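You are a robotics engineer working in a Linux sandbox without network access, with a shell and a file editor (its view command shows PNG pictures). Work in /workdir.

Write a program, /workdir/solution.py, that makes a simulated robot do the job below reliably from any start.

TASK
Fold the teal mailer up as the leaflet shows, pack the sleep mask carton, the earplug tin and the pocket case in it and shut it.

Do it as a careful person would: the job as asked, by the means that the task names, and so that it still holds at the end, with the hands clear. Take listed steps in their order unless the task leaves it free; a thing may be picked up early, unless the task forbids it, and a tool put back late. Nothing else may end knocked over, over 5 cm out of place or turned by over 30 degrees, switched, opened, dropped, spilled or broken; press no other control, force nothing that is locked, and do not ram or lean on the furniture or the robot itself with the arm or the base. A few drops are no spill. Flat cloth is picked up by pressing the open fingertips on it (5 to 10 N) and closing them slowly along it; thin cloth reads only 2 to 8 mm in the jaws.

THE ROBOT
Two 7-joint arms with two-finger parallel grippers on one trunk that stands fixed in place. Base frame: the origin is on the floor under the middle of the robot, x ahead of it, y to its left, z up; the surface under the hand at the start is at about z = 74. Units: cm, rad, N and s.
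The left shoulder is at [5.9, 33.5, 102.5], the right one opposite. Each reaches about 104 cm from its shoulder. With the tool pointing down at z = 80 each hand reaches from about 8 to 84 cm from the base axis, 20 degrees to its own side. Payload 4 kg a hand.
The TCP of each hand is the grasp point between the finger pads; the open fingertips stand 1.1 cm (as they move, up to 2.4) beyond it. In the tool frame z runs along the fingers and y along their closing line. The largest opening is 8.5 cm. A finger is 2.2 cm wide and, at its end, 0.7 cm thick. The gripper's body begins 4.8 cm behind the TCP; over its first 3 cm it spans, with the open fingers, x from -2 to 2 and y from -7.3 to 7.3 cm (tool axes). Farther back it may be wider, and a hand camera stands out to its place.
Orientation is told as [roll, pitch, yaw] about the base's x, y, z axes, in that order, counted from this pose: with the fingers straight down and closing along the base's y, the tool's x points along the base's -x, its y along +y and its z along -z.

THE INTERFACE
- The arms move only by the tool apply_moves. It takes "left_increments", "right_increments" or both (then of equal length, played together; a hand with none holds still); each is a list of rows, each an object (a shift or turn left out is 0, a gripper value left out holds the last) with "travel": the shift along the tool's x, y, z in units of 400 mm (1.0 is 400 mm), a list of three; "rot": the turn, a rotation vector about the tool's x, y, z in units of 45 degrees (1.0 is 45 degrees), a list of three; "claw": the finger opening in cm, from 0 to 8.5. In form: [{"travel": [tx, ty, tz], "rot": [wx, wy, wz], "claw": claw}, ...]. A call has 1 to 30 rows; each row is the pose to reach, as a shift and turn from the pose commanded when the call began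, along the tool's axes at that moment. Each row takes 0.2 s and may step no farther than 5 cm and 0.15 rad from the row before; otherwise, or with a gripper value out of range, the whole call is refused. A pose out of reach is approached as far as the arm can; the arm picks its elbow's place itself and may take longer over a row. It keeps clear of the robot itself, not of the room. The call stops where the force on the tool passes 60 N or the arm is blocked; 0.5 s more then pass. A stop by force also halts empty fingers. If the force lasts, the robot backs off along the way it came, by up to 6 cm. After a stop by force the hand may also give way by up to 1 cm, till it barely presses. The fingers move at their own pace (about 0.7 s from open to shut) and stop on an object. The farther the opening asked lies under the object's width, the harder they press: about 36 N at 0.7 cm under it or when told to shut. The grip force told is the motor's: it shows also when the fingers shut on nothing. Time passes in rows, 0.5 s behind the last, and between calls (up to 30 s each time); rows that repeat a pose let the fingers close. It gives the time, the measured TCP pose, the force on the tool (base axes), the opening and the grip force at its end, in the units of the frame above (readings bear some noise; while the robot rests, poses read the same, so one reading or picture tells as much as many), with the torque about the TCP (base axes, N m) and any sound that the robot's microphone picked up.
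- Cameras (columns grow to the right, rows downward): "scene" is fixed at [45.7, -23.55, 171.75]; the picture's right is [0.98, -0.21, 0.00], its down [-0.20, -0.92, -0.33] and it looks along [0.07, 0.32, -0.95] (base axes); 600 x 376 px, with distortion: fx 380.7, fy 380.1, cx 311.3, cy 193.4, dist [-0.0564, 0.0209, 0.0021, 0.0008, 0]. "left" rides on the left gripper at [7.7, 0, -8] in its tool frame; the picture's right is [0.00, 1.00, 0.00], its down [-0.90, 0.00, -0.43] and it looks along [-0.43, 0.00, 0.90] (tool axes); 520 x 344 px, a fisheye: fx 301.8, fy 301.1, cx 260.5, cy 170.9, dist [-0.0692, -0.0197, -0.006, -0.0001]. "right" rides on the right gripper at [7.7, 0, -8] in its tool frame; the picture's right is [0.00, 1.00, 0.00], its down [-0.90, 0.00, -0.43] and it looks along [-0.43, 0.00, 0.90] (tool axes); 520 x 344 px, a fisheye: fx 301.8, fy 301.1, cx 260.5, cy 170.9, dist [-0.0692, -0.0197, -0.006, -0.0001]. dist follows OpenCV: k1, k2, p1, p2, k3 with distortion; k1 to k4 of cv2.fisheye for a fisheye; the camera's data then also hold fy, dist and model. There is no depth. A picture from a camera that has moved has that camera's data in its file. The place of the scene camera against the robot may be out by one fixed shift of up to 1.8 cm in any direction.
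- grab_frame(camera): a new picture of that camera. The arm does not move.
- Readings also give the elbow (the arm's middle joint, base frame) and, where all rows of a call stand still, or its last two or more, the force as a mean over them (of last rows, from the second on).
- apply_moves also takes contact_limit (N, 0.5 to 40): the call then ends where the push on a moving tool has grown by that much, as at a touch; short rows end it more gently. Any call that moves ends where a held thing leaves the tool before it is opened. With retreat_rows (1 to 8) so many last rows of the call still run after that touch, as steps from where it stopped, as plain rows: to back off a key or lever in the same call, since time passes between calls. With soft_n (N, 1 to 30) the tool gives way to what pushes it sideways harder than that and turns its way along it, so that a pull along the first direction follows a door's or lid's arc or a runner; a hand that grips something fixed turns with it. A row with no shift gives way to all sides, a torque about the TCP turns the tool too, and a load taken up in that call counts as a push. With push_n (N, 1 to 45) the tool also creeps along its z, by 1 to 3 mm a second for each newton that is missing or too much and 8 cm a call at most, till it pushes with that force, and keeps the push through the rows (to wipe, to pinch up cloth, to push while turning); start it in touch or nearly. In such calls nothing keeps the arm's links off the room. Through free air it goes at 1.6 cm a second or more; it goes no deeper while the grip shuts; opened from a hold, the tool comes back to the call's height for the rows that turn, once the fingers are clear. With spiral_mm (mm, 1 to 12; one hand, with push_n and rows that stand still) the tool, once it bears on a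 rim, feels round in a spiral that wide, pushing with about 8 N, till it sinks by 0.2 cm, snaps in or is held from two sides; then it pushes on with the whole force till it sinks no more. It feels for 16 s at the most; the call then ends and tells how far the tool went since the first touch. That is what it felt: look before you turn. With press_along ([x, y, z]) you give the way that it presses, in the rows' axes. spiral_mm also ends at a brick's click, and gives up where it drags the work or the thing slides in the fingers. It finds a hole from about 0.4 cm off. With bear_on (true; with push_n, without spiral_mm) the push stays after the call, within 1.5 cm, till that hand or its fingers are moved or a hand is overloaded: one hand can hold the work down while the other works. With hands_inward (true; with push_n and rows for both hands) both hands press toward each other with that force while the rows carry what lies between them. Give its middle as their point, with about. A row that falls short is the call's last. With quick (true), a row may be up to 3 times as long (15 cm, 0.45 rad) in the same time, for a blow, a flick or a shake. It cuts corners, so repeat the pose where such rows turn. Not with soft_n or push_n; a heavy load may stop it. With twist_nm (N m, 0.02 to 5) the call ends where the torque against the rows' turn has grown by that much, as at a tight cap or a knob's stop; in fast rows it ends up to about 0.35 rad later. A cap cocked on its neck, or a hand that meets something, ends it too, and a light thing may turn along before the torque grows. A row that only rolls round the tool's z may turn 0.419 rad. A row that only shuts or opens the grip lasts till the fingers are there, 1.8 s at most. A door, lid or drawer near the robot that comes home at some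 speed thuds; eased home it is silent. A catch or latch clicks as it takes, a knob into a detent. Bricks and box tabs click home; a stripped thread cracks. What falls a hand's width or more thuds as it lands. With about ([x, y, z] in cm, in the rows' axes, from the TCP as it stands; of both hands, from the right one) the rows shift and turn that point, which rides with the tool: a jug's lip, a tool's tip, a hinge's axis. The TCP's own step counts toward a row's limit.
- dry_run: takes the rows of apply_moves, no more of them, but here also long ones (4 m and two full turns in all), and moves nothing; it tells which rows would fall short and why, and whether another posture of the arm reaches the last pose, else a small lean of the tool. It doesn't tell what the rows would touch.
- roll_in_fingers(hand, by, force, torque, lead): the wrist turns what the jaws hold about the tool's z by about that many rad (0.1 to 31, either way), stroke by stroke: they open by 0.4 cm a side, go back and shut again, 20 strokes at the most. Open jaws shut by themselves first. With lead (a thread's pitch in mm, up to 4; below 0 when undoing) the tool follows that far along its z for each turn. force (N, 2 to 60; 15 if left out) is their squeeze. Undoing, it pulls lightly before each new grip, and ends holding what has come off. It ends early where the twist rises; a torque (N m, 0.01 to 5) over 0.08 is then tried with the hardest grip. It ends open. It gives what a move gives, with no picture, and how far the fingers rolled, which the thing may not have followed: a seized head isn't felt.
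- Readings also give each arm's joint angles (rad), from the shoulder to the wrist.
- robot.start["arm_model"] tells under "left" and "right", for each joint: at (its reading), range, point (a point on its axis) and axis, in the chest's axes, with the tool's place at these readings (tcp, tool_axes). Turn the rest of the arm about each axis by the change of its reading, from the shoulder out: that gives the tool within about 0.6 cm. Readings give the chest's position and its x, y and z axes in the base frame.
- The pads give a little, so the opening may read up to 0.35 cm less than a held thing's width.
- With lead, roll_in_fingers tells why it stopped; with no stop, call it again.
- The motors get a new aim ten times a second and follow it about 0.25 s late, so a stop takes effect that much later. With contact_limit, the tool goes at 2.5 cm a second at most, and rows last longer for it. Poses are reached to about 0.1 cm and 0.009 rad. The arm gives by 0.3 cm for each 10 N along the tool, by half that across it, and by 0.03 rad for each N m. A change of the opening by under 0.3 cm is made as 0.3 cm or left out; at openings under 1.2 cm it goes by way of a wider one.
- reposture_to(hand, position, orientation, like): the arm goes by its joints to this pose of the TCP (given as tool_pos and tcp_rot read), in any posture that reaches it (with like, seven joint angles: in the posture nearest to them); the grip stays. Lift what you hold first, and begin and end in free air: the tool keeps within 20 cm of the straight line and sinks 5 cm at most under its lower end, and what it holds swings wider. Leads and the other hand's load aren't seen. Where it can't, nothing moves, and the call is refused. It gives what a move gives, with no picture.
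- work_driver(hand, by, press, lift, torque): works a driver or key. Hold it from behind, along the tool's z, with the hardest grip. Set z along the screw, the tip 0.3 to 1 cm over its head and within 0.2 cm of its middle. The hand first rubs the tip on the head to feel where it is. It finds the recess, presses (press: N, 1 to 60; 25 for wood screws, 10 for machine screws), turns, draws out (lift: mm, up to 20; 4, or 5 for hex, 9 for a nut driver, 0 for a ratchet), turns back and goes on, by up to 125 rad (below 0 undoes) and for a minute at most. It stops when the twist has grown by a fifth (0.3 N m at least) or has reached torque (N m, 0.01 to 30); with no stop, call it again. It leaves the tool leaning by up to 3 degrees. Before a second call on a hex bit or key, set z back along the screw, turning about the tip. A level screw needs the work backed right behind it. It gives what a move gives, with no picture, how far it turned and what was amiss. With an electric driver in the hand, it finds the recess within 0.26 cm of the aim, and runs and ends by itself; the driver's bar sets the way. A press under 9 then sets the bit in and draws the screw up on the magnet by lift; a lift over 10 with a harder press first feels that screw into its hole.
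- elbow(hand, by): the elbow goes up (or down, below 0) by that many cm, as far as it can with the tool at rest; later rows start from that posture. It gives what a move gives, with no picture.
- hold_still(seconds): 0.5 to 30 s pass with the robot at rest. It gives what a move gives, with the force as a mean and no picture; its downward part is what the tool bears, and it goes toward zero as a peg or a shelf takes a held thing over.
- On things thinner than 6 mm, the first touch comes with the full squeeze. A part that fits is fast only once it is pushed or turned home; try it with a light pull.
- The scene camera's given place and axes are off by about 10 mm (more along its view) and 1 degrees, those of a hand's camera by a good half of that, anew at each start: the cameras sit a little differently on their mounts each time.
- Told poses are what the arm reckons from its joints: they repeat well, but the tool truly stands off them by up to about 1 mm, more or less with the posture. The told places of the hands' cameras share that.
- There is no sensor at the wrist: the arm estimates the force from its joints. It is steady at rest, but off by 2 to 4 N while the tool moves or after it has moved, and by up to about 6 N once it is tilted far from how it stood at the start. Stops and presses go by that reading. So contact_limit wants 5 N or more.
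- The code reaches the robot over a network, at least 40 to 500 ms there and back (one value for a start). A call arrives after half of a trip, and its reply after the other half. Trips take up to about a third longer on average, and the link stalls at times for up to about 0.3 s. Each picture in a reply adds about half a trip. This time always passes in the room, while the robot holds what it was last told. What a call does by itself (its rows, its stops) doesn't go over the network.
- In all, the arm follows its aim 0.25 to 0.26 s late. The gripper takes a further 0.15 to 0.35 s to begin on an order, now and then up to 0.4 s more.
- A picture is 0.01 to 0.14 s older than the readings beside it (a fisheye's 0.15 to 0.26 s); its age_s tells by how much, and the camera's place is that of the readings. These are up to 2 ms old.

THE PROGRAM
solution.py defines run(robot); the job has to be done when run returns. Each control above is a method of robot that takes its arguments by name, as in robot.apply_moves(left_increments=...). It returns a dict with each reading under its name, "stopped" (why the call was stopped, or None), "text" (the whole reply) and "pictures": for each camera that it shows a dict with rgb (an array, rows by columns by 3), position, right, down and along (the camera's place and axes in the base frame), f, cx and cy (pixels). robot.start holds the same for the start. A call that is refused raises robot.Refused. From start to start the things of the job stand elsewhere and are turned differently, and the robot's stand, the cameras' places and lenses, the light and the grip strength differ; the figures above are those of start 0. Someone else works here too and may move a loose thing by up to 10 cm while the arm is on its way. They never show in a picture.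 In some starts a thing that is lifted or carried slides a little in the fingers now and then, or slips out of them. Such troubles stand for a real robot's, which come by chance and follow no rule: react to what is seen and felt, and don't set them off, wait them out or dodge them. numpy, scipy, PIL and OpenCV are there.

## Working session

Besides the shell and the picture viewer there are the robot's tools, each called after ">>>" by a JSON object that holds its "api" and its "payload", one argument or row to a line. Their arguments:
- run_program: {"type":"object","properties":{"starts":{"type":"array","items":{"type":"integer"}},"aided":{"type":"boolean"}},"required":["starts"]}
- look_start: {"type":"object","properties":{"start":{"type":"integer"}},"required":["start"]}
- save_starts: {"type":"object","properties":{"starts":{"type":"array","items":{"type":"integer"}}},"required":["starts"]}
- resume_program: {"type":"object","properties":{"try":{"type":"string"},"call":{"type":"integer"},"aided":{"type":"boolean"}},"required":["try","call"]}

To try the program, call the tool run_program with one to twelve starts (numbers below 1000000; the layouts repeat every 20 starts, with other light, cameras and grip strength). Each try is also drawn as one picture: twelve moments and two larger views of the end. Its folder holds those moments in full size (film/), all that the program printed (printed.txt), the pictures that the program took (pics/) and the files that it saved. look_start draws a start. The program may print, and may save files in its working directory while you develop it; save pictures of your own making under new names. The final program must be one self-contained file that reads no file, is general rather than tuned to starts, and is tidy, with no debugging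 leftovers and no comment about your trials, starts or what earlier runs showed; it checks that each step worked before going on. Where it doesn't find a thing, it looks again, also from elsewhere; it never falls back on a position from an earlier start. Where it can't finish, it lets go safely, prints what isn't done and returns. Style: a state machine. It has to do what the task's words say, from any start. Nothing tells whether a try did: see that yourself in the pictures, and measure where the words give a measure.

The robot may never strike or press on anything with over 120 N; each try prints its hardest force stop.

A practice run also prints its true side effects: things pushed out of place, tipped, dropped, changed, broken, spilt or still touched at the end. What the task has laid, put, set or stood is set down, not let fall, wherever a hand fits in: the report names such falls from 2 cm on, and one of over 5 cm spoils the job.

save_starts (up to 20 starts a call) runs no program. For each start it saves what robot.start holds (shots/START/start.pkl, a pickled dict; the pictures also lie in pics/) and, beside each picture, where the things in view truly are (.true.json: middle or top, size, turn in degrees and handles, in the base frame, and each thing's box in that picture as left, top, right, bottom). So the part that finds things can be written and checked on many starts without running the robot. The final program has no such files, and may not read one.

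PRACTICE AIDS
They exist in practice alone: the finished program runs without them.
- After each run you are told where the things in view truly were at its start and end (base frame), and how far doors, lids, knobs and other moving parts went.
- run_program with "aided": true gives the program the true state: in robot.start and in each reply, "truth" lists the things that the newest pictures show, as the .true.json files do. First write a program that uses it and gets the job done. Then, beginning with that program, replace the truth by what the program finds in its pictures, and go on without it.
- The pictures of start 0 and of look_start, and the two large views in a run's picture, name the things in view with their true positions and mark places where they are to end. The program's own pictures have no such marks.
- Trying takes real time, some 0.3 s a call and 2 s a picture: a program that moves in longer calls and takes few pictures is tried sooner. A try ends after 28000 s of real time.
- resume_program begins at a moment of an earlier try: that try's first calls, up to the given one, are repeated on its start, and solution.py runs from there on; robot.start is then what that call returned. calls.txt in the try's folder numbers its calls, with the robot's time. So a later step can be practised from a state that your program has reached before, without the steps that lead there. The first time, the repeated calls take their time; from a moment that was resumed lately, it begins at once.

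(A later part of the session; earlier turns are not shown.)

```bash
cd /workdir; ls; ls runs | tail -5; wc -l dev/*.py; cat dev/lib1.py
```

```text
dev
pics
runs
shots
solution.py
start0
tmp
044_start11
045_start11
046_start11
047_start11
048_start11
   11 dev/exp.py
   21 dev/feas.py
   27 dev/geo.py
   29 dev/kin.py
   47 dev/lib0.py
  358 dev/lib1.py
   12 dev/mont.py
   18 dev/rect.py
   18 dev/survey.py
   12 dev/t_side.py
  553 total
import numpy as np, cv2, json
from scipy.spatial.transform import Rotation as Rot
np.set_printoptions(precision=2,suppress=True,linewidth=200)
R0=np.diag([-1.,1.,-1.]); L,Rt='left','right'
def unit(v):
    v=np.asarray(v,float); return v/np.linalg.norm(v)
def rot(ax,deg): return Rot.from_euler(ax,deg,degrees=True).as_matrix()
def rpy(r): return Rot.from_euler('xyz',r).as_matrix()@R0
def to_rpy(R): return Rot.from_matrix(R@R0).as_euler('xyz')
def tiplen(o): return 2.4-5.72+np.sqrt(5.75**2-(o/2-0.57)**2)
class Stop(Exception): pass
def log(*a):
    open('log.txt','a').write(' '.join(str(x) for x in a)+'\n')
class Rig:
    def __init__(s,robot):
        s.robot=robot; s.last=robot.start; s.cmd={}; s.truth={}
        for h in (L,Rt): s.sync(h)
        s.note(robot.start)
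        s.c=np.zeros(3); s.M=np.eye(3)
    def note(s,r):
        for t in r.get('truth') or []: s.truth[t['name'].replace('teal mailer ','')]=t
    def setframe(s):
        m=s.truth['teal mailer']; s.c=np.array(m['centre'][:2]+[74.]); s.M=rot('z',m['yaw']+90)
    def pose(s,h): return np.array(s.last[h+'_tool_pos'],float),rpy(s.last[h+'_tcp_rot'])
    def sync(s,h): s.cmd[h]=s.pose(h)
    def K(s,pt,R,claw=None,at=(0,0,2.4)):
        Q=s.M@R; return (s.c+s.M@np.asarray(pt,float)-Q@np.asarray(at,float),Q,claw)
    def tip(s,h,at=(0,0,2.4)):
        p,R=s.pose(h); return s.M.T@(p+R@np.asarray(at,float)-s.c)
    def path(s,h,keys,step=4.0,turn=0.13):
        p,R=s.cmd[h]; out=[]
        for k in keys:
            q,Q=k[0],k[1]; c=k[2] if len(k)>2 else None
            st=k[3] if len(k)>3 else step
            q=p if q is None else np.asarray(q,float); Q=R if Q is None else Q
            rv=Rot.from_matrix(R.T@Q).as_rotvec()
            n=max(1,int(np.ceil(max(np.linalg.norm(q-p)/st,np.linalg.norm(rv)/turn)-1e-6)))
            for i in range(1,n+1):
                out.append((p+(q-p)*i/n,R@Rot.from_rotvec(rv*i/n).as_matrix(),c))
            p,R=q,Q
        return out
    def rows(s,h,pts):
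        p,R=s.cmd[h]; rows=[]
        for q,Q,c in pts:
            r={'travel':(R.T@(q-p)/40).tolist(),'rot':(Rot.from_matrix(R.T@Q).as_rotvec()/(np.pi/4)).tolist()}
            if c is not None: r['claw']=float(c)
            rows.append(r)
        return rows
    def play(s,paths,**kw):
        n=max(len(v) for v in paths.values())
        paths={h:v+[v[-1]]*(n-len(v)) for h,v in paths.items()}
        for i in range(0,n,30):
            a={h+'_increments':s.rows(h,v[i:i+30]) for h,v in paths.items()}
            s.last=s.robot.apply_moves(**a,**kw); s.note(s.last)
            extra=[l for l in s.last['text'].split('\n') if not l.startswith(('left_','right_','chest','clock','left joints','right joints'))]
            if extra: log('   !',extra)
            if s.last['stopped']:
                for h in paths: s.sync(h)
                return s.last['stopped']
            for h,v in paths.items():
                s.cmd[h]=v[min(i+29,n-1)][:2]
            if any('out of reach' in l or 'short' in l for l in extra): raise Stop()
    def go(s,h,*keys,step=4.0,turn=0.13,**kw):
        return s.play({h:s.path(h,keys,step,turn)},**kw)
    def both(s,lk,rk,step=4.0,turn=0.13,**kw):
        return s.play({L:s.path(L,lk,step,turn),Rt:s.path(Rt,rk,step,turn)},**kw)
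    def st(s,tag="",hands=(L,Rt)):
        log(f"{tag:10s}",*[f"|{h[0]} {s.tip(h)} F{(s.M.T@np.array(s.last[h+'_force'])).round(1)} o{s.last[h+'_opening']}" for h in hands])
    def pic(s,c,show=True,only=None):
        r=s.robot.grab_frame(camera=c); s.note(r)
        if show and r.get('truth'):
            T={t['name'].replace('teal mailer ',''):t for t in r['truth']}
            m=T.get('teal mailer',{})
            log('   ',c,m.get('centre'),m.get('yaw'),m.get('tilt'),', '.join(f"{''.join(w[0] for w in n.split())} {t['now']:.0f}" for n,t in sorted(T.items()) if 'now' in t and abs(t['now'])>0.4))
        return r['pictures'][c]

def run(robot):
    import traceback
    try: main(robot)
    except Exception: log(traceback.format_exc()[-900:])
def yawR(d): return rot('z',d)@R0
def carry(g,h,hinge,out,Ln,R,amax,push=0.75,cam=None,stops=(25,45)):
    K=g.K; hinge=np.array(hinge+(0,),float); out=np.array(out+(0,),float); up=np.array([0,0,1.])
    at=(-1.1 if R[:,0]@out>0 else 1.1,0,2.4)
    def P(r,a=0,z=0): a=np.radians(a); return K(hinge+out*r*np.cos(a)+up*(r*np.sin(a)+z),R,0,at)
    g.go(h,P(Ln+1,0,4),P(Ln+1,0,0.5),P(Ln+1,0,-0.25)+(0.3,))
    z0=g.tip(h,at)[2]; F0=np.array(g.last[h+'_force'])
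    g.go(h,P(Ln+1,0,z0),P(Ln-push,0,z0-0.03),step=0.4); g.st('edge')
    log('   contact r',(g.tip(h,at)-hinge)@out,'z0',z0)
    a0=0
    for a1 in tuple(stops)+(amax,):
        n=int(np.ceil((a1-a0)/5))
        g.go(h,*[P(Ln-push*(1-0.45*min(a,45)/45),a,z0+0.13*(1-np.cos(np.radians(a)))) for a in np.linspace(a0,a1,n+1)[1:]]); g.st(f'lift {a1}',[h]); a0=a1
        if cam: g.pic(cam)
    g.go(h,P(Ln+1.5,amax))
    if cam: g.pic(cam)
UP=np.array([0,0,1.])
def two(g,A,B,out,lean=0,o=8.5):
    """pose with the inner corners of the two open fingertips at A and B (mailer frame); tool x points along out"""
    y=unit(B-A); x=out*np.cos(np.radians(lean))-UP*np.sin(np.radians(lean)); x=unit(x-y*(x@y)); z=np.cross(x,y)
    if z[2]>0: y=-y; z=-z
    return g.K((A+B)/2,np.c_[x,y,z],o,(-1.1,0,tiplen(o)))
def ori(yaw,lu=0,lv=0):
    """tool down at this yaw, wrist leaned toward (lu,lv) degrees"""
    return Rot.from_rotvec(np.radians([-lv,lu,0])).as_matrix()@yawR(yaw)
def cs(a): return np.cos(np.radians(a)),np.sin(np.radians(a))
def pin(g,h,u,v,R,depth=1.5,z=0.27,pre=(0,0),high=9):
    K=g.K; low=z+1.1*abs(R[2,0])+0.45*abs(R[2,1])
    g.go(h,K((u,v,high),R,0),K((u,v,low+1.0),R,0))
    g.go(h,K((u,v,low),R),K((u+pre[0],v+pre[1],low-depth),R),step=0.5); g.st('pin',[h])
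def lift(g,h,dz=10):
    p,R=g.cmd[h]; g.go(h,(p+[0,0,2.0],R,None,0.7),(p+[0,0,dz],R))
def walk(g,h,amax,push=0.6,cam=L):
    hinge=np.array([-5.65,0,0]); out=np.array([-1.,0,0]); al=np.cross(UP,out)*4.6; Ln=6.25
    def P(ra,za,rb,zb,lean=0): return two(g,hinge+al+out*ra+UP*za,hinge-al+out*rb+UP*zb,out,lean)
    g.go(h,P(Ln+1,4,Ln+1.5,4),P(Ln+1,.5,Ln+1.5,.5),P(Ln+1,-.25,Ln+1.5,-.25)+(0.3,))
    z0=g.tip(h,(-1.1,0,1.1))[2]-0.03; r=Ln-push
    g.go(h,P(Ln+1,z0,Ln+1.5,z0),P(r,z0-.1,r+.5,z0),step=0.4); g.st('edge',[h])
    g.go(h,P(r-.1,z0+1.0,r+.5,z0),P(r+.5,z0+1.0,r-.1,z0),P(r+.4,z0+.6,r-.2,z0+.6),turn=0.04); g.pic(cam)
    for aa in ((22,30,40),(50,60,70),(80,90,100),(amax,)):
        ks=[]
        for a in aa:
            c,s=cs(a); rho=np.interp(a,[0,60,90],[Ln,Ln,5.2]); 
            rr=np.interp(a,[0,60,90],[r,r,5.0])*c; z=rho*s-np.interp(a,[22,60,90],[1.1,1.2,0])
            ks.append(P(rr,z,rr,z,np.interp(a,[15,70],[0,22])))
        g.go(h,*ks,step=0.8); g.st(f'a {a}',[h]); g.pic(cam)
    g.go(h,P(3,6,3,6,22),P(Ln,8,Ln,8,20)); g.pic(cam)
def W(g,a,r,v,o,lv=0,dz=0,yaw=270):
    c,s=cs(a); return g.K((-5.65-r*c,v,0.135+r*s+dz),rot('y',a-90)@ori(yaw,0,lv),o)
def setf(g,x,y,yaw): g.c=np.array([x,y,74.]); g.M=rot('z',yaw+90)
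def state(g,tag='',cams=('scene',L,Rt)):
    T={}
    for c in cams:
        r=g.robot.grab_frame(camera=c); g.note(r)
        T.update({t['name'].replace('teal mailer ',''):t for t in r['truth']})
    m=T.get('teal mailer',{}); ab=lambda n:''.join(w[0] for w in n.split())
    miss=[ab(n) for n in ('front wall','back wall','lid') if n not in T]
    log('  ',tag,m.get('centre'),m.get('yaw'),m.get('tilt'),', '.join(f"{ab(n)} {t['now']:.0f}" for n,t in sorted(T.items()) if 'now' in t and abs(t['now'])>2.5),'?'+','.join(miss) if miss else '')
def ear(g,h,end,side,emax,u0=5.65,rho=3.6,z=3.0,rep=None):
    """end: +1 back, -1 front; side: +1 left, -1 right"""
    R=ori(90*side,0,65*side)
    def P(e,gap=0,dz=0):
        c,s=cs(e); t=0.135+0.6*abs(c)+0.45*abs(s)+gap
        return g.K((end*(u0-rho*s+t*c),side*(8.5+rho*c+t*s),z+dz),R,0)
    p=P(0,1.8); away=g.M@np.array([0,side*5.,0])
    g.go(h,(p[0]+away+[0,0,6],R,0),(p[0]+away,R,0),p)
    for e0,e1 in ((0,45),(60,90),(100,125),(130,emax)):
        g.go(h,*[P(e) for e in np.linspace(e0,e1,4)],step=2)
    state(g,cams=(h,))
    g.go(h,*[P(e) for e in np.linspace(emax-15,50,6)]); p=P(50); g.go(h,(p[0]+away+[0,0,4],R,0)); state(g,'rest')

def turned(g,k,pt,axis,deg):
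    c=g.c+g.M@np.asarray(pt,float); Q=Rot.from_rotvec(np.radians(deg)*(g.M@np.asarray(axis,float))).as_matrix()
    return (c+Q@(k[0]-c),Q@k[1],None)
def raise_side(g,h,hold,side):
    K=g.K; R=ori(90*side,0,65*side); base=g.cmd[hold]
    def P(a,r=10.8):
        c,s=cs(a); return K((0,side*(8.83+r*c+0.9*s),0.135+r*s-0.9*c),R,0)
    g.play({hold:g.path(hold,[turned(g,base,(0,-8.83*side,0),(side,0,0),14)],turn=0.06),h:g.path(h,[K((0,side*26,9),R,0)])})
    g.go(h,K((0,side*25,3.4),R),K((0,side*19.3,3.4),R)); state(g,'under')
    g.go(hold,base+(None,),turn=0.06); state(g,'down')
    g.go(h,*[P(a) for a in np.linspace(30,60,4)],step=2); state(g,'60')
    g.go(h,*[P(a) for a in np.linspace(70,102,4)],step=2); state(g,'102')
    g.go(h,*[P(a) for a in np.linspace(90,30,7)],K((0,side*26,9),R),step=2); state(g,'rest')
def roll_side(g,h,side,w=5):
    K=g.K; R=ori(0)
    def T(v,z,o=w): return K((0,side*v,z),R,o,(0,-side*(o/2+.35),tiplen(o)))
    g.go(h,K((0,side*26,14),ori(45*side,0,30*side),w),T(22,10),T(21,6.5))
    ks=[T(8.83+1.2+13*cs(a)[0],13*cs(a)[1]-2.3) for a in (45,55,65,75,85)]
    g.go(h,*ks,step=2); state(g,'up')
    for v,z in ((8.2,10.6),(6.5,9.8),(5.2,8.4),(4.7,6.7),(4.7,5),(4.7,3.5)):
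        g.go(h,T(v,z),step=1); g.st(f'{v} {z}',[h]); state(g,cams=('scene',h))
    for o in (3,1.8,0):
        v=8.48-max(0,o-1)*0.23
        g.go(h,K((0,side*v,2.2),R,o,(0,0,tiplen(max(o,1)))),step=1); g.st(f'o {o}',[h]); state(g,cams=('scene',h))
    g.go(h,K((0,side*8.48,2.2),R,3),K((0,side*8.48,12),R,3)); state(g,'open')

def press_ears(g,h,side,lv=12):
    K=g.K
    def P(o,z,du=0,lu=0): return K((du,side*8.75,z),ori(270*side,lu,lv*side),o,(0,0,tiplen(o)))
    g.go(h,P(7.1,12),P(7.1,7.5)); 
    g.go(h,P(7.1,6.5),P(7.1,5.8),step=0.5); g.st('touch',[h]); state(g)
    g.go(h,*[P(7.1-3.8*t,5.8-1.2*t,-0.5*t,-6*t) for t in np.linspace(0.125,1,8)]); g.st('drawn',[h]); state(g)
def nudge(g,h,side,amax=95):
    K=g.K; R=ori(90*side,0,65*side)
    def B(a,r=10.5,v=9.0):
        c,s=cs(a); return K((5.65+r*c+0.8*s,side*v,0.135+r*s-0.8*c),R,0)
    g.go(h,K((4,side*26,14),R,0),B(55,10.5,22),B(55))
    g.go(h,B(70),B(85),B(amax),step=1.5); state(g,'nudge')
    g.go(h,B(85),B(72),step=0.5); g.go(h,B(60),B(60,12,22)); state(g,'nudged')
def BW(g,a,side,r=5.5,v=6,lean=None,az=None,off=1.0):
    """finger on the outer face of the back wall"""
    lean=np.interp(a,[60,100,140],[65,55,35]) if lean is None else lean
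    az=np.interp(a,[100,140],[40,0]) if az is None else az
    c,s=cs(a); R=rot('z',-side*az)@ori(90*side,0,lean*side)
    return g.K((5.65+r*c+off*s,side*v,0.135+r*s-off*c),R,0)
def nudge(g,h,side,amax=94):
    K=g.K
    g.go(h,K((6,side*24,16),ori(90*side,0,45*side),0),BW(g,50,side,7,18),BW(g,55,side))
    g.go(h,*[BW(g,a,side) for a in (70,85,amax)],step=1.); g.st('nudge',[h]); state(g,'nudge')
    g.go(h,BW(g,85,side),BW(g,72,side),step=0.4); g.go(h,BW(g,55,side),BW(g,50,side,7,18),K((6,side*24,16),ori(90*side,0,45*side),0)); state(g,'nudged')
def pinch_front(g,h,a=74,lean=25):
    side=1 if h==L else -1; yaw=270*side; v=4.5*side; lv=lean*side
    g.go(h,W(g,a,14,v,5,lv,yaw=yaw),W(g,a,8,v,5,lv,yaw=yaw),W(g,a,3,v,5,lv,yaw=yaw))
    g.go(h,W(g,a,3,v,0,lv,yaw=yaw)); g.go(h,W(g,90,3,v,0,lv,yaw=yaw)); g.st('pinch',[h]); state(g)
def unpinch(g,h,a=76,lean=25):
    side=1 if h==L else -1; yaw=270*side; v=4.5*side; lv=lean*side
    g.go(h,W(g,a,3,v,None,lv,yaw=yaw)); g.go(h,W(g,a,3,v,4,lv,yaw=yaw)); g.go(h,W(g,a,3,v,4,lv,yaw=yaw),W(g,a,13,v,4,lv,yaw=yaw))
def pinch_front(g,h,a=74,lean=20,v=3.3):
    side=1 if h==L else -1; yaw=270*side; v=v*side; lv=lean*side
    g.go(h,W(g,a,14,v,5,lv,yaw=yaw),W(g,a,8,v,5,lv,yaw=yaw),W(g,a,3,v,5,lv,yaw=yaw))
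    g.go(h,W(g,a,3,v,0,lv,yaw=yaw)); g.go(h,W(g,90,3,v,0,lv,yaw=yaw)); g.st('pinch',[h]); state(g)
def unpinch(g,h,a=88,lean=20,v=3.3):
    side=1 if h==L else -1; yaw=270*side; v=v*side; lv=lean*side
    g.go(h,W(g,a,3,v,None,lv,yaw=yaw)); g.go(h,W(g,a,3,v,4,lv,yaw=yaw)); g.go(h,W(g,a,3,v,4,lv,yaw=yaw),W(g,a,13,v+2*side,4,lv,yaw=yaw))
def TT(g,side,v,z,o=5): return g.K((0,side*v,z),ori(0),o,(0,-side*(o/2+.35),tiplen(o)))
def roll_half(g,h,side,w=5):
    K=g.K; T=lambda v,z: TT(g,side,v,z)
    g.go(h,K((0,side*26,14),ori(45*side,0,30*side),w),T(22,10),T(21,6.5))
    g.go(h,*[T(8.83+1.2+13*cs(a)[0],13*cs(a)[1]-2.3) for a in (45,55,65,75,85)],step=2); state(g,'up')
    g.go(h,T(8.2,10.6),T(6.5,9.8),T(5.2,8.4),T(4.7,6.4),step=1); g.st('half',[h]); state(g,cams=('scene',h))
def roll_end(g,h,side):
    K=g.K; T=lambda v,z: TT(g,side,v,z); R=ori(0)
    for v,z in ((4.7,5),(4.7,3.5)):
        g.go(h,T(v,z),step=1); g.st(f'{v} {z}',[h]); state(g,cams=('scene',h))
    for o in (3,1.8,1.2,0):
        v=8.48-max(0,o-1)*0.23
        g.go(h,K((0,side*v,2.2),R,o,(0,0,tiplen(max(o,1)))),step=1); g.st(f'o {o}',[h]); state(g,cams=('scene',h))
    g.go(h,K((0,side*8.48,2.2),R,3)); g.go(h,K((0,side*8.48,2.2),R,3),K((0,side*8.48,12),R,3)); state(g,'open')
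def press_ears(g,h,side,lv=15):
    K=g.K
    def P(o,z): return K((0,side*8.8,z),ori(270*side,0,lv*side),o,(0,0,tiplen(o)))
    g.go(h,P(7.1,13),P(7.1,7.5)); state(g,'above')
    g.go(h,P(7.1,6.7),P(7.1,5.9),step=0.5); g.st('touch',[h]); state(g)
    g.go(h,*[P(7.1-3.4*t,5.9-1.5*t) for t in np.linspace(0.125,1,8)]); g.st('drawn',[h]); state(g)
def press_ears(g,h,side,lv=62):
    K=g.K
    def P(o,z,v=7.7): return K((0,side*v,z),ori(90*side,0,lv*side),o,(-1.1,0,tiplen(o)))
    g.go(h,K((-3,side*18,16),ori(180*side,0,30*side),7.1),P(7.1,9,16),P(7.1,7.3)); state(g,'above')
    g.go(h,P(7.1,6.2),P(7.1,5.4),step=0.5); g.st('touch',[h]); state(g)
    g.go(h,*[P(7.1-3.6*t,5.4-1.1*t) for t in np.linspace(0.125,1,8)]); g.st('drawn',[h]); state(g)
def press_back_ear(g,h,side,d0,lu=-30,lv=8,a=2.2,depth=0.7):
    K=g.K; R=ori(270*side,lu,lv*side)
    def P(d,dz): c,s=cs(d); return K((5.65-a*c+5.95*s+0.5,side*8.75,0.135+a*s+5.95*c+0.33+dz),R,0)
    g.go(h,K((0,side*11,16),R,0),P(d0,1.5)); state(g,'above')
    g.go(h,P(d0,0.3),P(d0,-0.4),step=0.4); g.st('touch',[h]); state(g)
    g.go(h,*[P(d,-depth) for d in np.linspace(d0-2,-2,8)]); g.st('drawn',[h]); state(g)
def ear(g,h,end,side,emax,u0=5.65,rho=3.6,z=3.0,e0=0):
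    """end: +1 back, -1 front; side: +1 left, -1 right"""
    def P(e,gap=0,dz=0):
        R=rot('z',side*np.interp(e,[70,150],[0,18])*(end>0))@ori(90*side,0,65*side)
        c,s=cs(e); t=0.135+0.6*abs(c)+0.45*abs(s)+gap
        return g.K((end*(u0-rho*s+t*c),side*(8.5+rho*c+t*s),z+dz),R,0)
    p=P(e0,1.8); away=g.M@np.array([0,side*5.,0]); R=p[1]
    g.go(h,(p[0]+away+[0,0,6],R,0),(p[0]+away,R,0),p,*[P(e) for e in np.linspace(e0,emax,14)],step=3)
    state(g,cams=(h,))
    p=P(50); g.go(h,*[P(e) for e in np.linspace(emax-15,50,6)],(p[0]+away+[0,0,4],R,0)); state(g,'rest')
def roll_end(g,h,side,u=0):
    K=g.K; T=lambda v,z: TT(g,side,v,z); R=ori(0)
    for v,z in ((4.7,5),(4.7,3.5)):
        g.go(h,T(v,z),step=1); g.st(f'{v} {z}',[h]); state(g,cams=('scene',h))
    for o in (3,2.2,1.7,1.25,0,1.25,3):
        v=8.48-max(0,o-1)*0.4
        g.go(h,K((0,side*v,2.2),R,o,(0,0,tiplen(max(o,1)))),step=1); g.st(f'o {o}',[h]); state(g,cams=('scene',h))
def close_roll(g,h,side,u=0):
    K=g.K
    def C(o,z): return K((u,side*(8.97-max(o,0.9)/2),z),ori(0),o,(0,0,tiplen(max(o,1))))
    for o,z in ((2.5,1.75),(2.1,1.45),(1.7,1.15),(1.3,0.85),(0,0.6)):
        g.go(h,C(o,z),step=0.08); g.st(f'{o} {z}',[h]); state(g,cams=('scene',h))
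    g.go(h,K((u,side*8.5,1.4),ori(0),3)); state(g,'open',cams=('scene',h))
    g.go(h,K((u,side*8.5,8),ori(0),3),K((u,side*8.2,8),ori(0),0)); 
    for z in (6.5,6.0,5.5):
        g.go(h,K((u,side*8.2,z),ori(0),0),step=0.3); g.st(f'{z}',[h]); state(g,cams=('scene',h))
    g.go(h,K((u,side*8.2,11),ori(0),0)); state(g,'off')
def raise_side(g,h,hold,side,amax=102):
    K=g.K; R=ori(90*side,0,65*side); base=g.cmd[hold]
    def P(a,r=10.8):
        c,s=cs(a); return K((0,side*(8.83+r*c+0.9*s),0.135+r*s-0.9*c),R,0)
    g.play({hold:g.path(hold,[(base[0]+[0,0,6.5],base[1])],step=1.5),h:g.path(h,[K((0,side*26,9),R,0)])})
    g.go(h,K((0,side*25,2.6),R),K((0,side*19.3,2.6),R)); state(g,'under')
    g.go(hold,base+(None,),step=1.5); state(g,'down')
    g.go(h,*[P(a) for a in np.linspace(25,60,4)],step=2); state(g,'60')
    g.go(h,*[P(a) for a in np.linspace(70,amax,4)],step=2); g.st('top'); state(g,'102')
    g.go(h,*[P(a) for a in np.linspace(90,30,7)],K((0,side*26,9),R),step=2); state(g,'rest')
def state(g,tag='',cams=('scene',L,Rt)):
    T={}
    for c in cams:
        r=g.robot.grab_frame(camera=c); g.note(r)
        if 'heard' in r['text']: log('   !',[l for l in r['text'].split('\n') if 'heard' in l])
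        T.update({t['name'].replace('teal mailer ',''):t for t in r['truth']})
    m=T.get('teal mailer',{}); ab=lambda n:''.join(w[0] for w in n.split())
    only=getattr(g,'only',None)
    log('  ',tag,m.get('centre'),m.get('yaw'),m.get('tilt'),', '.join(f"{ab(n)} {t['now']:.0f}" for n,t in sorted(T.items()) if 'now' in t and (abs(t['now'])>2.5 if only is None else ab(n) in only)))
def pinch_lid(g,h,lean=25,a=0):
    side=1 if h==L else -1; R=ori(90*side,0,lean*side)
    def P(back,o): return g.K(np.array([5.65,side*5.3,16.1])-R[:,2]*back,R,o)
    g.go(h,P(12,5),P(0,5)); g.go(h,P(0,0)); g.st('lid',[h]); state(g)
def unpinch_lid(g,h):
    p,R=g.cmd[h]; g.go(h,(p,R,5)); p,R=g.cmd[h]; g.go(h,(p,R,5),(p-R[:,2]*12,R,5))
def wing(g,h,side,emax,rho=4.0,z=13.0,e0=0):
    def P(e,gap=0):
        R=rot('z',side*np.interp(e,[70,150],[0,25]))@ori(90*side,0,65*side)
        c,s=cs(e); t=0.135+0.6*abs(c)+0.45*abs(s)+gap
        return g.K((5.65-rho*s+t*c,side*(7.7+rho*c+t*s),z),R,0)
    p=P(e0,1.8); away=g.M@np.array([0,side*5.,0]); R=p[1]
    g.go(h,(p[0]+away+[0,0,3],R,0),(p[0]+away,R,0),p,*[P(e) for e in np.linspace(e0,80,7)],step=3); g.st('80'); state(g)
    g.go(h,*[P(e) for e in np.linspace(90,emax,7)],step=3); g.st('max'); state(g)
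    p=P(50); g.go(h,*[P(e) for e in np.linspace(emax-15,50,6)],(p[0]+away+[0,0,4],R,0)); state(g,'rest')
def swingtwist(h,R):
    w=-R[:,2]; ax=np.cross(UP,w); n=np.linalg.norm(ax)
    sw=ax/n*np.arctan2(n,w[2]) if n>1e-9 else np.zeros(3)
    T=Rot.from_rotvec(-sw).as_matrix()@R@R0; y=np.degrees(np.arctan2(T[1,0],T[0,0]))
    lo=-40 if h==L else -290
    return np.r_[sw,np.radians((y-lo)%360+lo)]
def _path(s,h,keys,step=4.0,turn=0.13):
    p,R=s.cmd[h]; out=[]
    for k in keys:
        q,Q=k[0],k[1]; c=k[2] if len(k)>2 else None
        st=k[3] if len(k)>3 else step
        q=p if q is None else np.asarray(q,float); Q=R if Q is None else Q
        a,b=swingtwist(h,R),swingtwist(h,Q)
        n=max(1,int(np.ceil(max(np.linalg.norm(q-p)/st,np.linalg.norm(b-a)/turn*1.1)-1e-6)))
        for i in range(1,n+1):
            m=a+(b-a)*i/n
            out.append((p+(q-p)*i/n,Rot.from_rotvec(m[:3]).as_matrix()@rot('z',np.degrees(m[3]))@R0,c))
        p,R=q,Q
    return out
Rig.path=_path
def TK(g,phi,th,r=4.3,v=-5.2,o=None):
    f,p=np.radians([phi,phi+th]); e=np.array([-np.sin(p),0,np.cos(p)])
    tip=np.array([5.65-10.95*np.sin(f),v,6.435+10.95*np.cos(f)])+r*e
    z=np.array([0,1.,0]); return g.K(tip,np.c_[-e,np.cross(z,-e),z],o)
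def LT(g,phi,d=5,v=4,gap=0,lu=15,lv=25):
    c,s=cs(phi); return g.K((5.65-d*s+(0.7+gap)*c,v,6.435+d*c+(0.7+gap)*s),ori(90,lu,lv),0)
def hold_roll(g,h,side,u=3.6,lean=60,depth=0.6):
    R=ori(180*side,0,lean*side); at=(0,-0.7*np.sign(R[2,1]),2.4)
    P=lambda z,v=8.6: g.K((u,side*v,z),R,0,at)
    g.go(h,P(14,16),P(8.5,10),P(7.2)); g.go(h,P(6.57-depth),step=0.4); g.st('hold',[h])
def CG(g,phi,th,gap=0,v=-5.0,r=3.9,dl=4.0):
    f,p=np.radians([phi,phi+th]); e=np.array([-np.sin(p),0,np.cos(p)]); d=np.array([-np.sin(f),0,np.cos(f)])
    n=lambda a: np.array([a[2],0,-a[0]])
    H=np.array([5.65,v,6.435])+10.95*d; A=H+r*e+0.135*n(e); B=H-dl*d+0.135*n(d)
    y=unit(B-A); z=np.array([0,1.,0]); x=np.cross(y,z)
    if x[2]<0: x=-x; y=-y
    o=min(8.5,np.linalg.norm(B-A)+gap)
    return g.K((A+B)/2,np.c_[x,y,z],o,(-1.1,0,tiplen(o)))
def FT(g,phi,th,gap=0,v=3.0,r=3.9,lv=-15):
    f,p=np.radians([phi,phi+th]); e=np.array([-np.sin(p),0,np.cos(p)]); d=np.array([-np.sin(f),0,np.cos(f)])
    A=np.array([5.65,v,6.435])+10.95*d+r*e+(0.135+gap)*np.array([e[2],0,-e[0]])
    return g.K(A,ori(0,-np.interp(phi+th,[110,170],[0,12]),lv),0,(-1.1,0,2.4))
def cage(g,A,B,v=2.5,lean=20):
    A=np.array([A[0],v,A[1]]); B=np.array([B[0],v,B[1]]); o=min(8.5,np.linalg.norm(B-A)); d=unit(B-A)
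    R=rot('y',-np.degrees(np.arctan2(d[2],d[0])))@ori(-90,0,-lean)
    return g.K(A+d*o/2,R,o,(-1.1,0,tiplen(o)))
def CG(g,phi,th,r,gap=0,gb=0,dl=3.3):
    f,p=np.radians([phi,phi+th]); e=np.array([-np.sin(p),np.cos(p)]); d=np.array([-np.sin(f),np.cos(f)])
    n=lambda a: np.array([a[1],-a[0]]); H=np.array([5.65,6.435])+10.95*d
    return cage(g,H+r*e+(0.135+gap)*n(e),H-dl*d+(0.135+gap+gb)*n(d))
```

```bash
cd /workdir; cat dev/exp.py; cat dev/geo.py; cat dev/kin.py; cat dev/feas.py; cat dev/lg
```

```text
def main(robot):
    g=Rig(robot); setf(g,48.5,14.5,-94); K=g.K; h=Rt; side=-1
    g.only=('bw','fw','riw','rwt','row')
    def C(v,z,o,lean,u=1.0): return K((u,side*v,z),ori(0,-lean),o,(1.1*(lean>0),-side*o/2,tiplen(o)))
    state(g)
    g.go(h,TT(g,side,4.7,5),TT(g,side,4.7,3.5),step=1); state(g)
    g.go(h,C(5.9,2.0,3.2,30),step=1); g.st('lean',[h]); state(g)
    g.go(h,C(7.0,2.0,2.3,30),C(7.7,2.0,1.6,30),C(8.15,2.0,1.6,30),step=0.2); g.st('in',[h]); state(g)
    for z in (1.5,1.0,0.6,0.2,-0.2):
        g.go(h,C(8.15,z,1.6,30),step=0.2); g.st(f'{z}',[h]); state(g,cams=('scene',h))
    g.go(h,C(8.15,2,1.6,30),step=0.5); g.go(h,C(7,2,3,30)); state(g,'open')
import numpy as np, cv2, pickle, json
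def rays(p, uv):
    uv=np.asarray(uv,float).reshape(-1,1,2)
    K=np.array([[p['f'],0,p['cx']],[0,p.get('fy',p['f']),p['cy']],[0,0,1.]])
    D=np.array(p['dist'],float)
    n=(cv2.fisheye.undistortPoints(uv,K,D) if p['model']=='fisheye' else cv2.undistortPoints(uv,K,D)).reshape(-1,2)
    return n[:,:1]*np.array(p['right'])+n[:,1:]*np.array(p['down'])+np.array(p['along'])
def onplane(p,uv,z):
    d=rays(p,uv); o=np.array(p['position'])
    return o+d*((z-o[2])/d[:,2])[:,None]
def project(p,P):
    P=np.asarray(P,float).reshape(-1,3)-np.array(p['position'])
    c=np.stack([P@np.array(p['right']),P@np.array(p['down']),P@np.array(p['along'])],1)
    k=p['dist']
    if p['model']=='fisheye':
        r=np.hypot(c[:,0],c[:,1])+1e-9; t=np.arctan2(r,c[:,2])
        td=t*(1+k[0]*t**2+k[1]*t**4+k[2]*t**6+k[3]*t**8)
        x=c[:,0]/r*td; y=c[:,1]/r*td
    else:
        a=c[:,0]/c[:,2]; b=c[:,1]/c[:,2]; r2=a*a+b*b
        s=1+k[0]*r2+k[1]*r2**2+k[4]*r2**3
        x=a*s+2*k[2]*a*b+k[3]*(r2+2*a*a); y=b*s+k[2]*(r2+2*b*b)+2*k[3]*a*b
    return np.stack([x*p['f']+p['cx'],y*p.get('fy',p['f'])+p['cy']],1)
def load(i): return pickle.load(open(f'/workdir/shots/{i}/start.pkl','rb'))
def truth(i,c='scene'): return {x['name']:x for x in json.load(open(f'/workdir/shots/{i}/pics/000_{c}.true.json'))['things']}
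def loadpic(path):
    p=json.load(open(path.replace('.png','.json'))); p['rgb']=cv2.imread(path)[:,:,::-1].copy(); return p
import numpy as np
from scipy.spatial.transform import Rotation as Rot
from geo import load
def rodr(a,t):
    K=np.array([[0,-a[2],a[1]],[a[2],0,-a[0]],[-a[1],a[0],0]]); return np.eye(3)+np.sin(t)*K+(1-np.cos(t))*K@K
class Arm:
    def __init__(s,m,chest):
        s.at=np.array(m['at']); s.lim=np.array(m['range']); s.pt=np.array(m['point'])+chest
        s.ax=np.array(m['axis']); s.ax/=np.linalg.norm(s.ax,axis=1)[:,None]; s.tcp=np.array(m['tcp'])+chest; s.R=np.array(m['tool_axes']).T
    def fk(s,q):
        R=np.eye(3); t=np.zeros(3); P=[];A=[]
        for i in range(7):
            P.append(R@s.pt[i]+t); A.append(R@s.ax[i])
            Q=rodr(s.ax[i],q[i]-s.at[i]); t=t+R@(s.pt[i]-Q@s.pt[i]); R=R@Q
        return R@s.tcp+t,R@s.R,np.array(P),np.array(A)
    def ik(s,p,R,q0,n=60,pref=None,clip=True):
        q=np.array(q0,float)
        for k in range(n):
            t,Q,P,A=s.fk(q)
            e=np.r_[(p-t)/30,Rot.from_matrix(R@Q.T).as_rotvec()]
            J=np.vstack([np.cross(A,t-P).T/30,A.T])
            Ji=J.T@np.linalg.inv(J@J.T+1e-4*np.eye(6)); d=Ji@e
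            if pref is not None: d+=(np.eye(7)-Ji@J)@(pref(q))*(k<n-8)
            elif np.linalg.norm(e)<1e-4: break
            q+=d*min(1,0.4/max(abs(d).max(),1e-9))
            if clip: q=np.clip(q,s.lim[:,0],s.lim[:,1])
        t,Q,P,A=s.fk(q)
        return q,np.linalg.norm(p-t)+30*Rot.from_matrix(R@Q.T).magnitude(),P
S=load(0); ARM={h:Arm(S['arm_model'][h],np.array(S['chest position'])) for h in ('left','right')}
"""closed-form-ish feasibility: best joint margin over the elbow swivel"""
import numpy as np
from kin import *
R0=np.diag([-1.,1.,-1.])
def rot(ax,deg): return Rot.from_euler(ax,deg,degrees=True).as_matrix()
def ori(yaw,lu=0,lv=0): return Rot.from_rotvec(np.radians([-lv,lu,0])).as_matrix()@rot('z',yaw)@R0
def follow(h,poses,q0=None):
    A=ARM[h]; q=np.array(S[h+'_joint angles'] if q0 is None else q0,float); out=[]
    mid=A.lim.mean(1); half=(A.lim[:,1]-A.lim[:,0])/2
    pref=lambda q: -0.15*np.sign(q-mid)*((q-mid)/half)**4/half
    p0,Q0,_,_=A.fk(q)
    for p,R in poses:
        rv=Rot.from_matrix(Q0.T@R).as_rotvec(); n=int(max(np.linalg.norm(p-p0)/6,np.linalg.norm(rv)/0.3))+1
        for i in range(1,n+1):
            q,e,P=A.ik(p0+(p-p0)*i/n,Q0@Rot.from_rotvec(rv*i/n).as_matrix(),q,n=14,pref=pref)
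        out.append((q.copy(),e,P)); p0,Q0=p,R
    return out
if __name__=='__main__':
    for h in ARM: print(h,ARM[h].lim.round(2).tolist())
    for h in ARM:
        print(ARM[h].at, ARM[h].pt.round(1).tolist(), ARM[h].ax.round(2).tolist())
#!/bin/bash
cd /workdir; for D in $(ls -d runs/* | tail -${1:-1}); do echo $D; cat $D/log.txt; tail -${2:-5} $D/printed.txt 2>/dev/null | cut -c1-250; done; date
```

>>> {"api": "resume_program", "payload": {
  "try": "028_start11",
  "call": 202,
  "aided": true
}}

```text
start 11: the program ran to its end; ended at 267 s after 35 calls; force stops 0; side effects: order box front is still touched; order box right side is still touched; order box right inner is still touched; picture: runs/049_start11/film.png
truly, at the start (base frame, cm): teal mailer middle [48.5, 13.8, 74.1], turned -94.0 degrees; sleep mask carton middle [53.1, -23.8, 75.3], turned 148.0 degrees; teal mailer inside top [48.9, 13.8, 74.3], turned -94.0 degrees; earplug tin middle [57.2, -17.5, 75.3], turned 136.0 degrees; pocket case middle [60.8, -11.5, 75.3], turned 152.0 degrees; teal mailer left outer wall middle [49.4, 25.8, 74.1], turned to -0.0 degrees (shut 90.0, open 0.0); teal mailer left wall top middle [49.6, 29.3, 74.1], turned to 0.0 degrees (shut 90.0, open 0.0); teal mailer left back ear middle [57.9, 24.2, 74.1], turned to 0.0 degrees (shut 90.0, open 0.0); teal mailer left front ear middle [40.6, 25.4, 74.1], turned to -0.0 degrees (shut 90.0, open 0.0); teal mailer back wall middle [57.3, 13.2, 74.1], turned to -0.0 degrees (shut 90.0, open 0.0); order tray middle [57.0, -17.9, 74.5], turned 146.0 degrees; teal mailer left inner wall middle [49.9, 32.7, 74.1], turned to 0.0 degrees (shut 90.0, open 0.0); teal mailer front wall middle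 [39.7, 14.5, 74.1], turned to 0.0 degrees (shut 90.0, open 0.0); teal mailer left lid wing middle [66.6, 22.5, 74.1], turned to 0.0 degrees (shut 90.0, open 0.0); teal mailer lid middle [65.9, 12.5, 74.1], turned to -0.0 degrees (shut 90.0, open 0.0); teal mailer right outer wall middle [47.6, 1.9, 74.1], turned to -0.0 degrees (shut 90.0, open 0.0)
truly, at the end (base frame, cm): teal mailer middle [48.8, 13.8, 74.2], turned -94.0 degrees; sleep mask carton middle [53.1, -23.8, 75.3], turned 148.0 degrees; earplug tin middle [57.2, -17.5, 75.3], turned 136.0 degrees; pocket case middle [60.8, -11.5, 75.3], turned 152.0 degrees; teal mailer right inner wall middle [48.4, 6.4, 78.0], turned to 113.3 degrees (shut 90.0, open 0.0); teal mailer right wall top middle [48.3, 5.1, 80.7], turned to 46.9 degrees (shut 90.0, open 0.0); teal mailer right outer wall middle [48.2, 4.9, 77.3], turned to 89.5 degrees (shut 90.0, open 0.0); teal mailer right front ear middle [45.1, 5.5, 77.2], turned to 89.5 degrees (shut 90.0, open 0.0); teal mailer right back ear middle [52.1, 5.0, 77.6], turned to 89.4 degrees (shut 90.0, open 0.0); teal mailer front wall middle [43.1, 14.1, 77.3], turned to 88.9 degrees (shut 90.0, open 0.0); teal mailer left front ear middle [46.2, 22.7, 77.3], turned to 84.7 degrees (shut 90.0, open 0.0); teal mailer back wall middle [55.1, 13.3, 77.3], turned to 77.8 degrees (shut 90.0, open 0.0); teal mailer right lid wing middle [55.8, 3.3, 85.8], turned to 12.3 degrees (shut 90.0, open 0.0); teal mailer left back ear middle [53.3, 22.3, 77.7], turned to 81.2 degrees (shut 90.0, open 0.0); teal mailer left outer wall middle [49.6, 25.7, 74.2], turned to 0.1 degrees (shut 90.0, open 0.0); teal mailer lid middle [56.9, 13.2, 85.7], turned to 0.1 degrees (shut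 90.0, open 0.0)
truly, parts that move: teal mailer left outer wall turns from 90 (shut) to 0 (open) degrees: -0 at the start, -0 to 2.7 on the way, 0.1 at the end; teal mailer left wall top turns from 90 (shut) to 0 (open) degrees: 0 at the start, -0.5 to 4.1 on the way, 1.1 at the end; teal mailer left back ear turns from 90 (shut) to 0 (open) degrees: 0 at the start, -16.6 to 156.1 on the way, 81.2 at the end; teal mailer left front ear turns from 90 (shut) to 0 (open) degrees: -0 at the start, -1.8 to 162.1 on the way, 84.7 at the end; teal mailer back wall turns from 90 (shut) to 0 (open) degrees: -0 at the start, -0.1 to 144.2 on the way, 77.8 at the end; teal mailer left inner wall turns from 90 (shut) to 0 (open) degrees: 0 at the start, 0 to 1.4 on the way, 0.8 at the end; teal mailer front wall turns from 90 (shut) to 0 (open) degrees: 0 at the start, 0 to 136.5 on the way, 88.9 at the end; teal mailer left lid wing turns from 90 (shut) to 0 (open) degrees: 0 at the start, 0 to 0 on the way, 0 at the end
```

```bash
cd /workdir; dev/lg; ls runs/049_start11/pics | tail -30
```

```text
runs/049_start11
    [48.5, 14.6, 74.2] -93.0 0 bw 73, fw 90, riw 32, row 90, rwt 63
    [48.5, 14.4, 74.1] -94.0 0 bw 73, fw 90, riw 93, row 88, rwt 44
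lean       |r [ 1.53 -6.79  3.11] F[-8.4  3.  16.5] o5.32
    [48.8, 14.5, 74.2] -93.0 0 bw 73, fw 89, riw 108, row 89, rwt 36
in         |r [ 1.38 -7.33  3.19] F[-4.2 15.6 10. ] o5.13
    [48.7, 14.0, 74.1] -94.0 0 bw 74, fw 89, riw 110, row 89, rwt 36
1.5        |r [ 1.47 -7.36  2.96] F[-4.2 15.  13.6] o5.21
    [48.7, 14.0, 74.1] -94.0 0 bw 74, fw 89, riw 110, row 89, rwt 38
1.0        |r [ 1.66 -7.3   2.56] F[-1.5 15.1 15.4] o5.36
    [48.7, 13.9, 74.2] -94.0 0 bw 75, fw 89, riw 110, row 89, rwt 39
0.6        |r [ 1.75 -7.3   2.37] F[-0.6 14.4 19.3] o5.4
    [48.7, 13.9, 74.1] -94.0 0 bw 76, fw 89, riw 111, row 89, rwt 40
0.2        |r [ 1.84 -7.4   1.87] F[-1.  16.6 18.8] o5.85
    [48.6, 13.9, 74.1] -94.0 0 bw 76, fw 89, riw 111, row 89, rwt 40
-0.2       |r [ 1.85 -7.45  1.76] F[ 0.1 14.9 23.6] o5.85
    [48.6, 13.9, 74.1] -94.0 0 bw 76, fw 89, riw 112, row 89, rwt 42
   ! ['stopped in row 5 (right hand): the held thing left the tool; the commanded pose is now the measured one']
   open [48.8, 13.8, 74.2] -94.0 0 bw 78, fw 89, riw 113, row 90, rwt 46
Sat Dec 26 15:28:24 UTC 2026
248_left.json
248_left.png
249_right.json
249_right.png
251_scene.json
251_scene.png
252_right.json
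252_right.png
254_scene.json
254_scene.png
255_right.json
255_right.png
257_scene.json
257_scene.png
258_right.json
258_right.png
260_scene.json
260_scene.png
261_right.json
261_right.png
263_scene.json
263_scene.png
264_right.json
264_right.png
267_scene.json
267_scene.png
268_left.json
268_left.png
269_right.json
269_right.png
```

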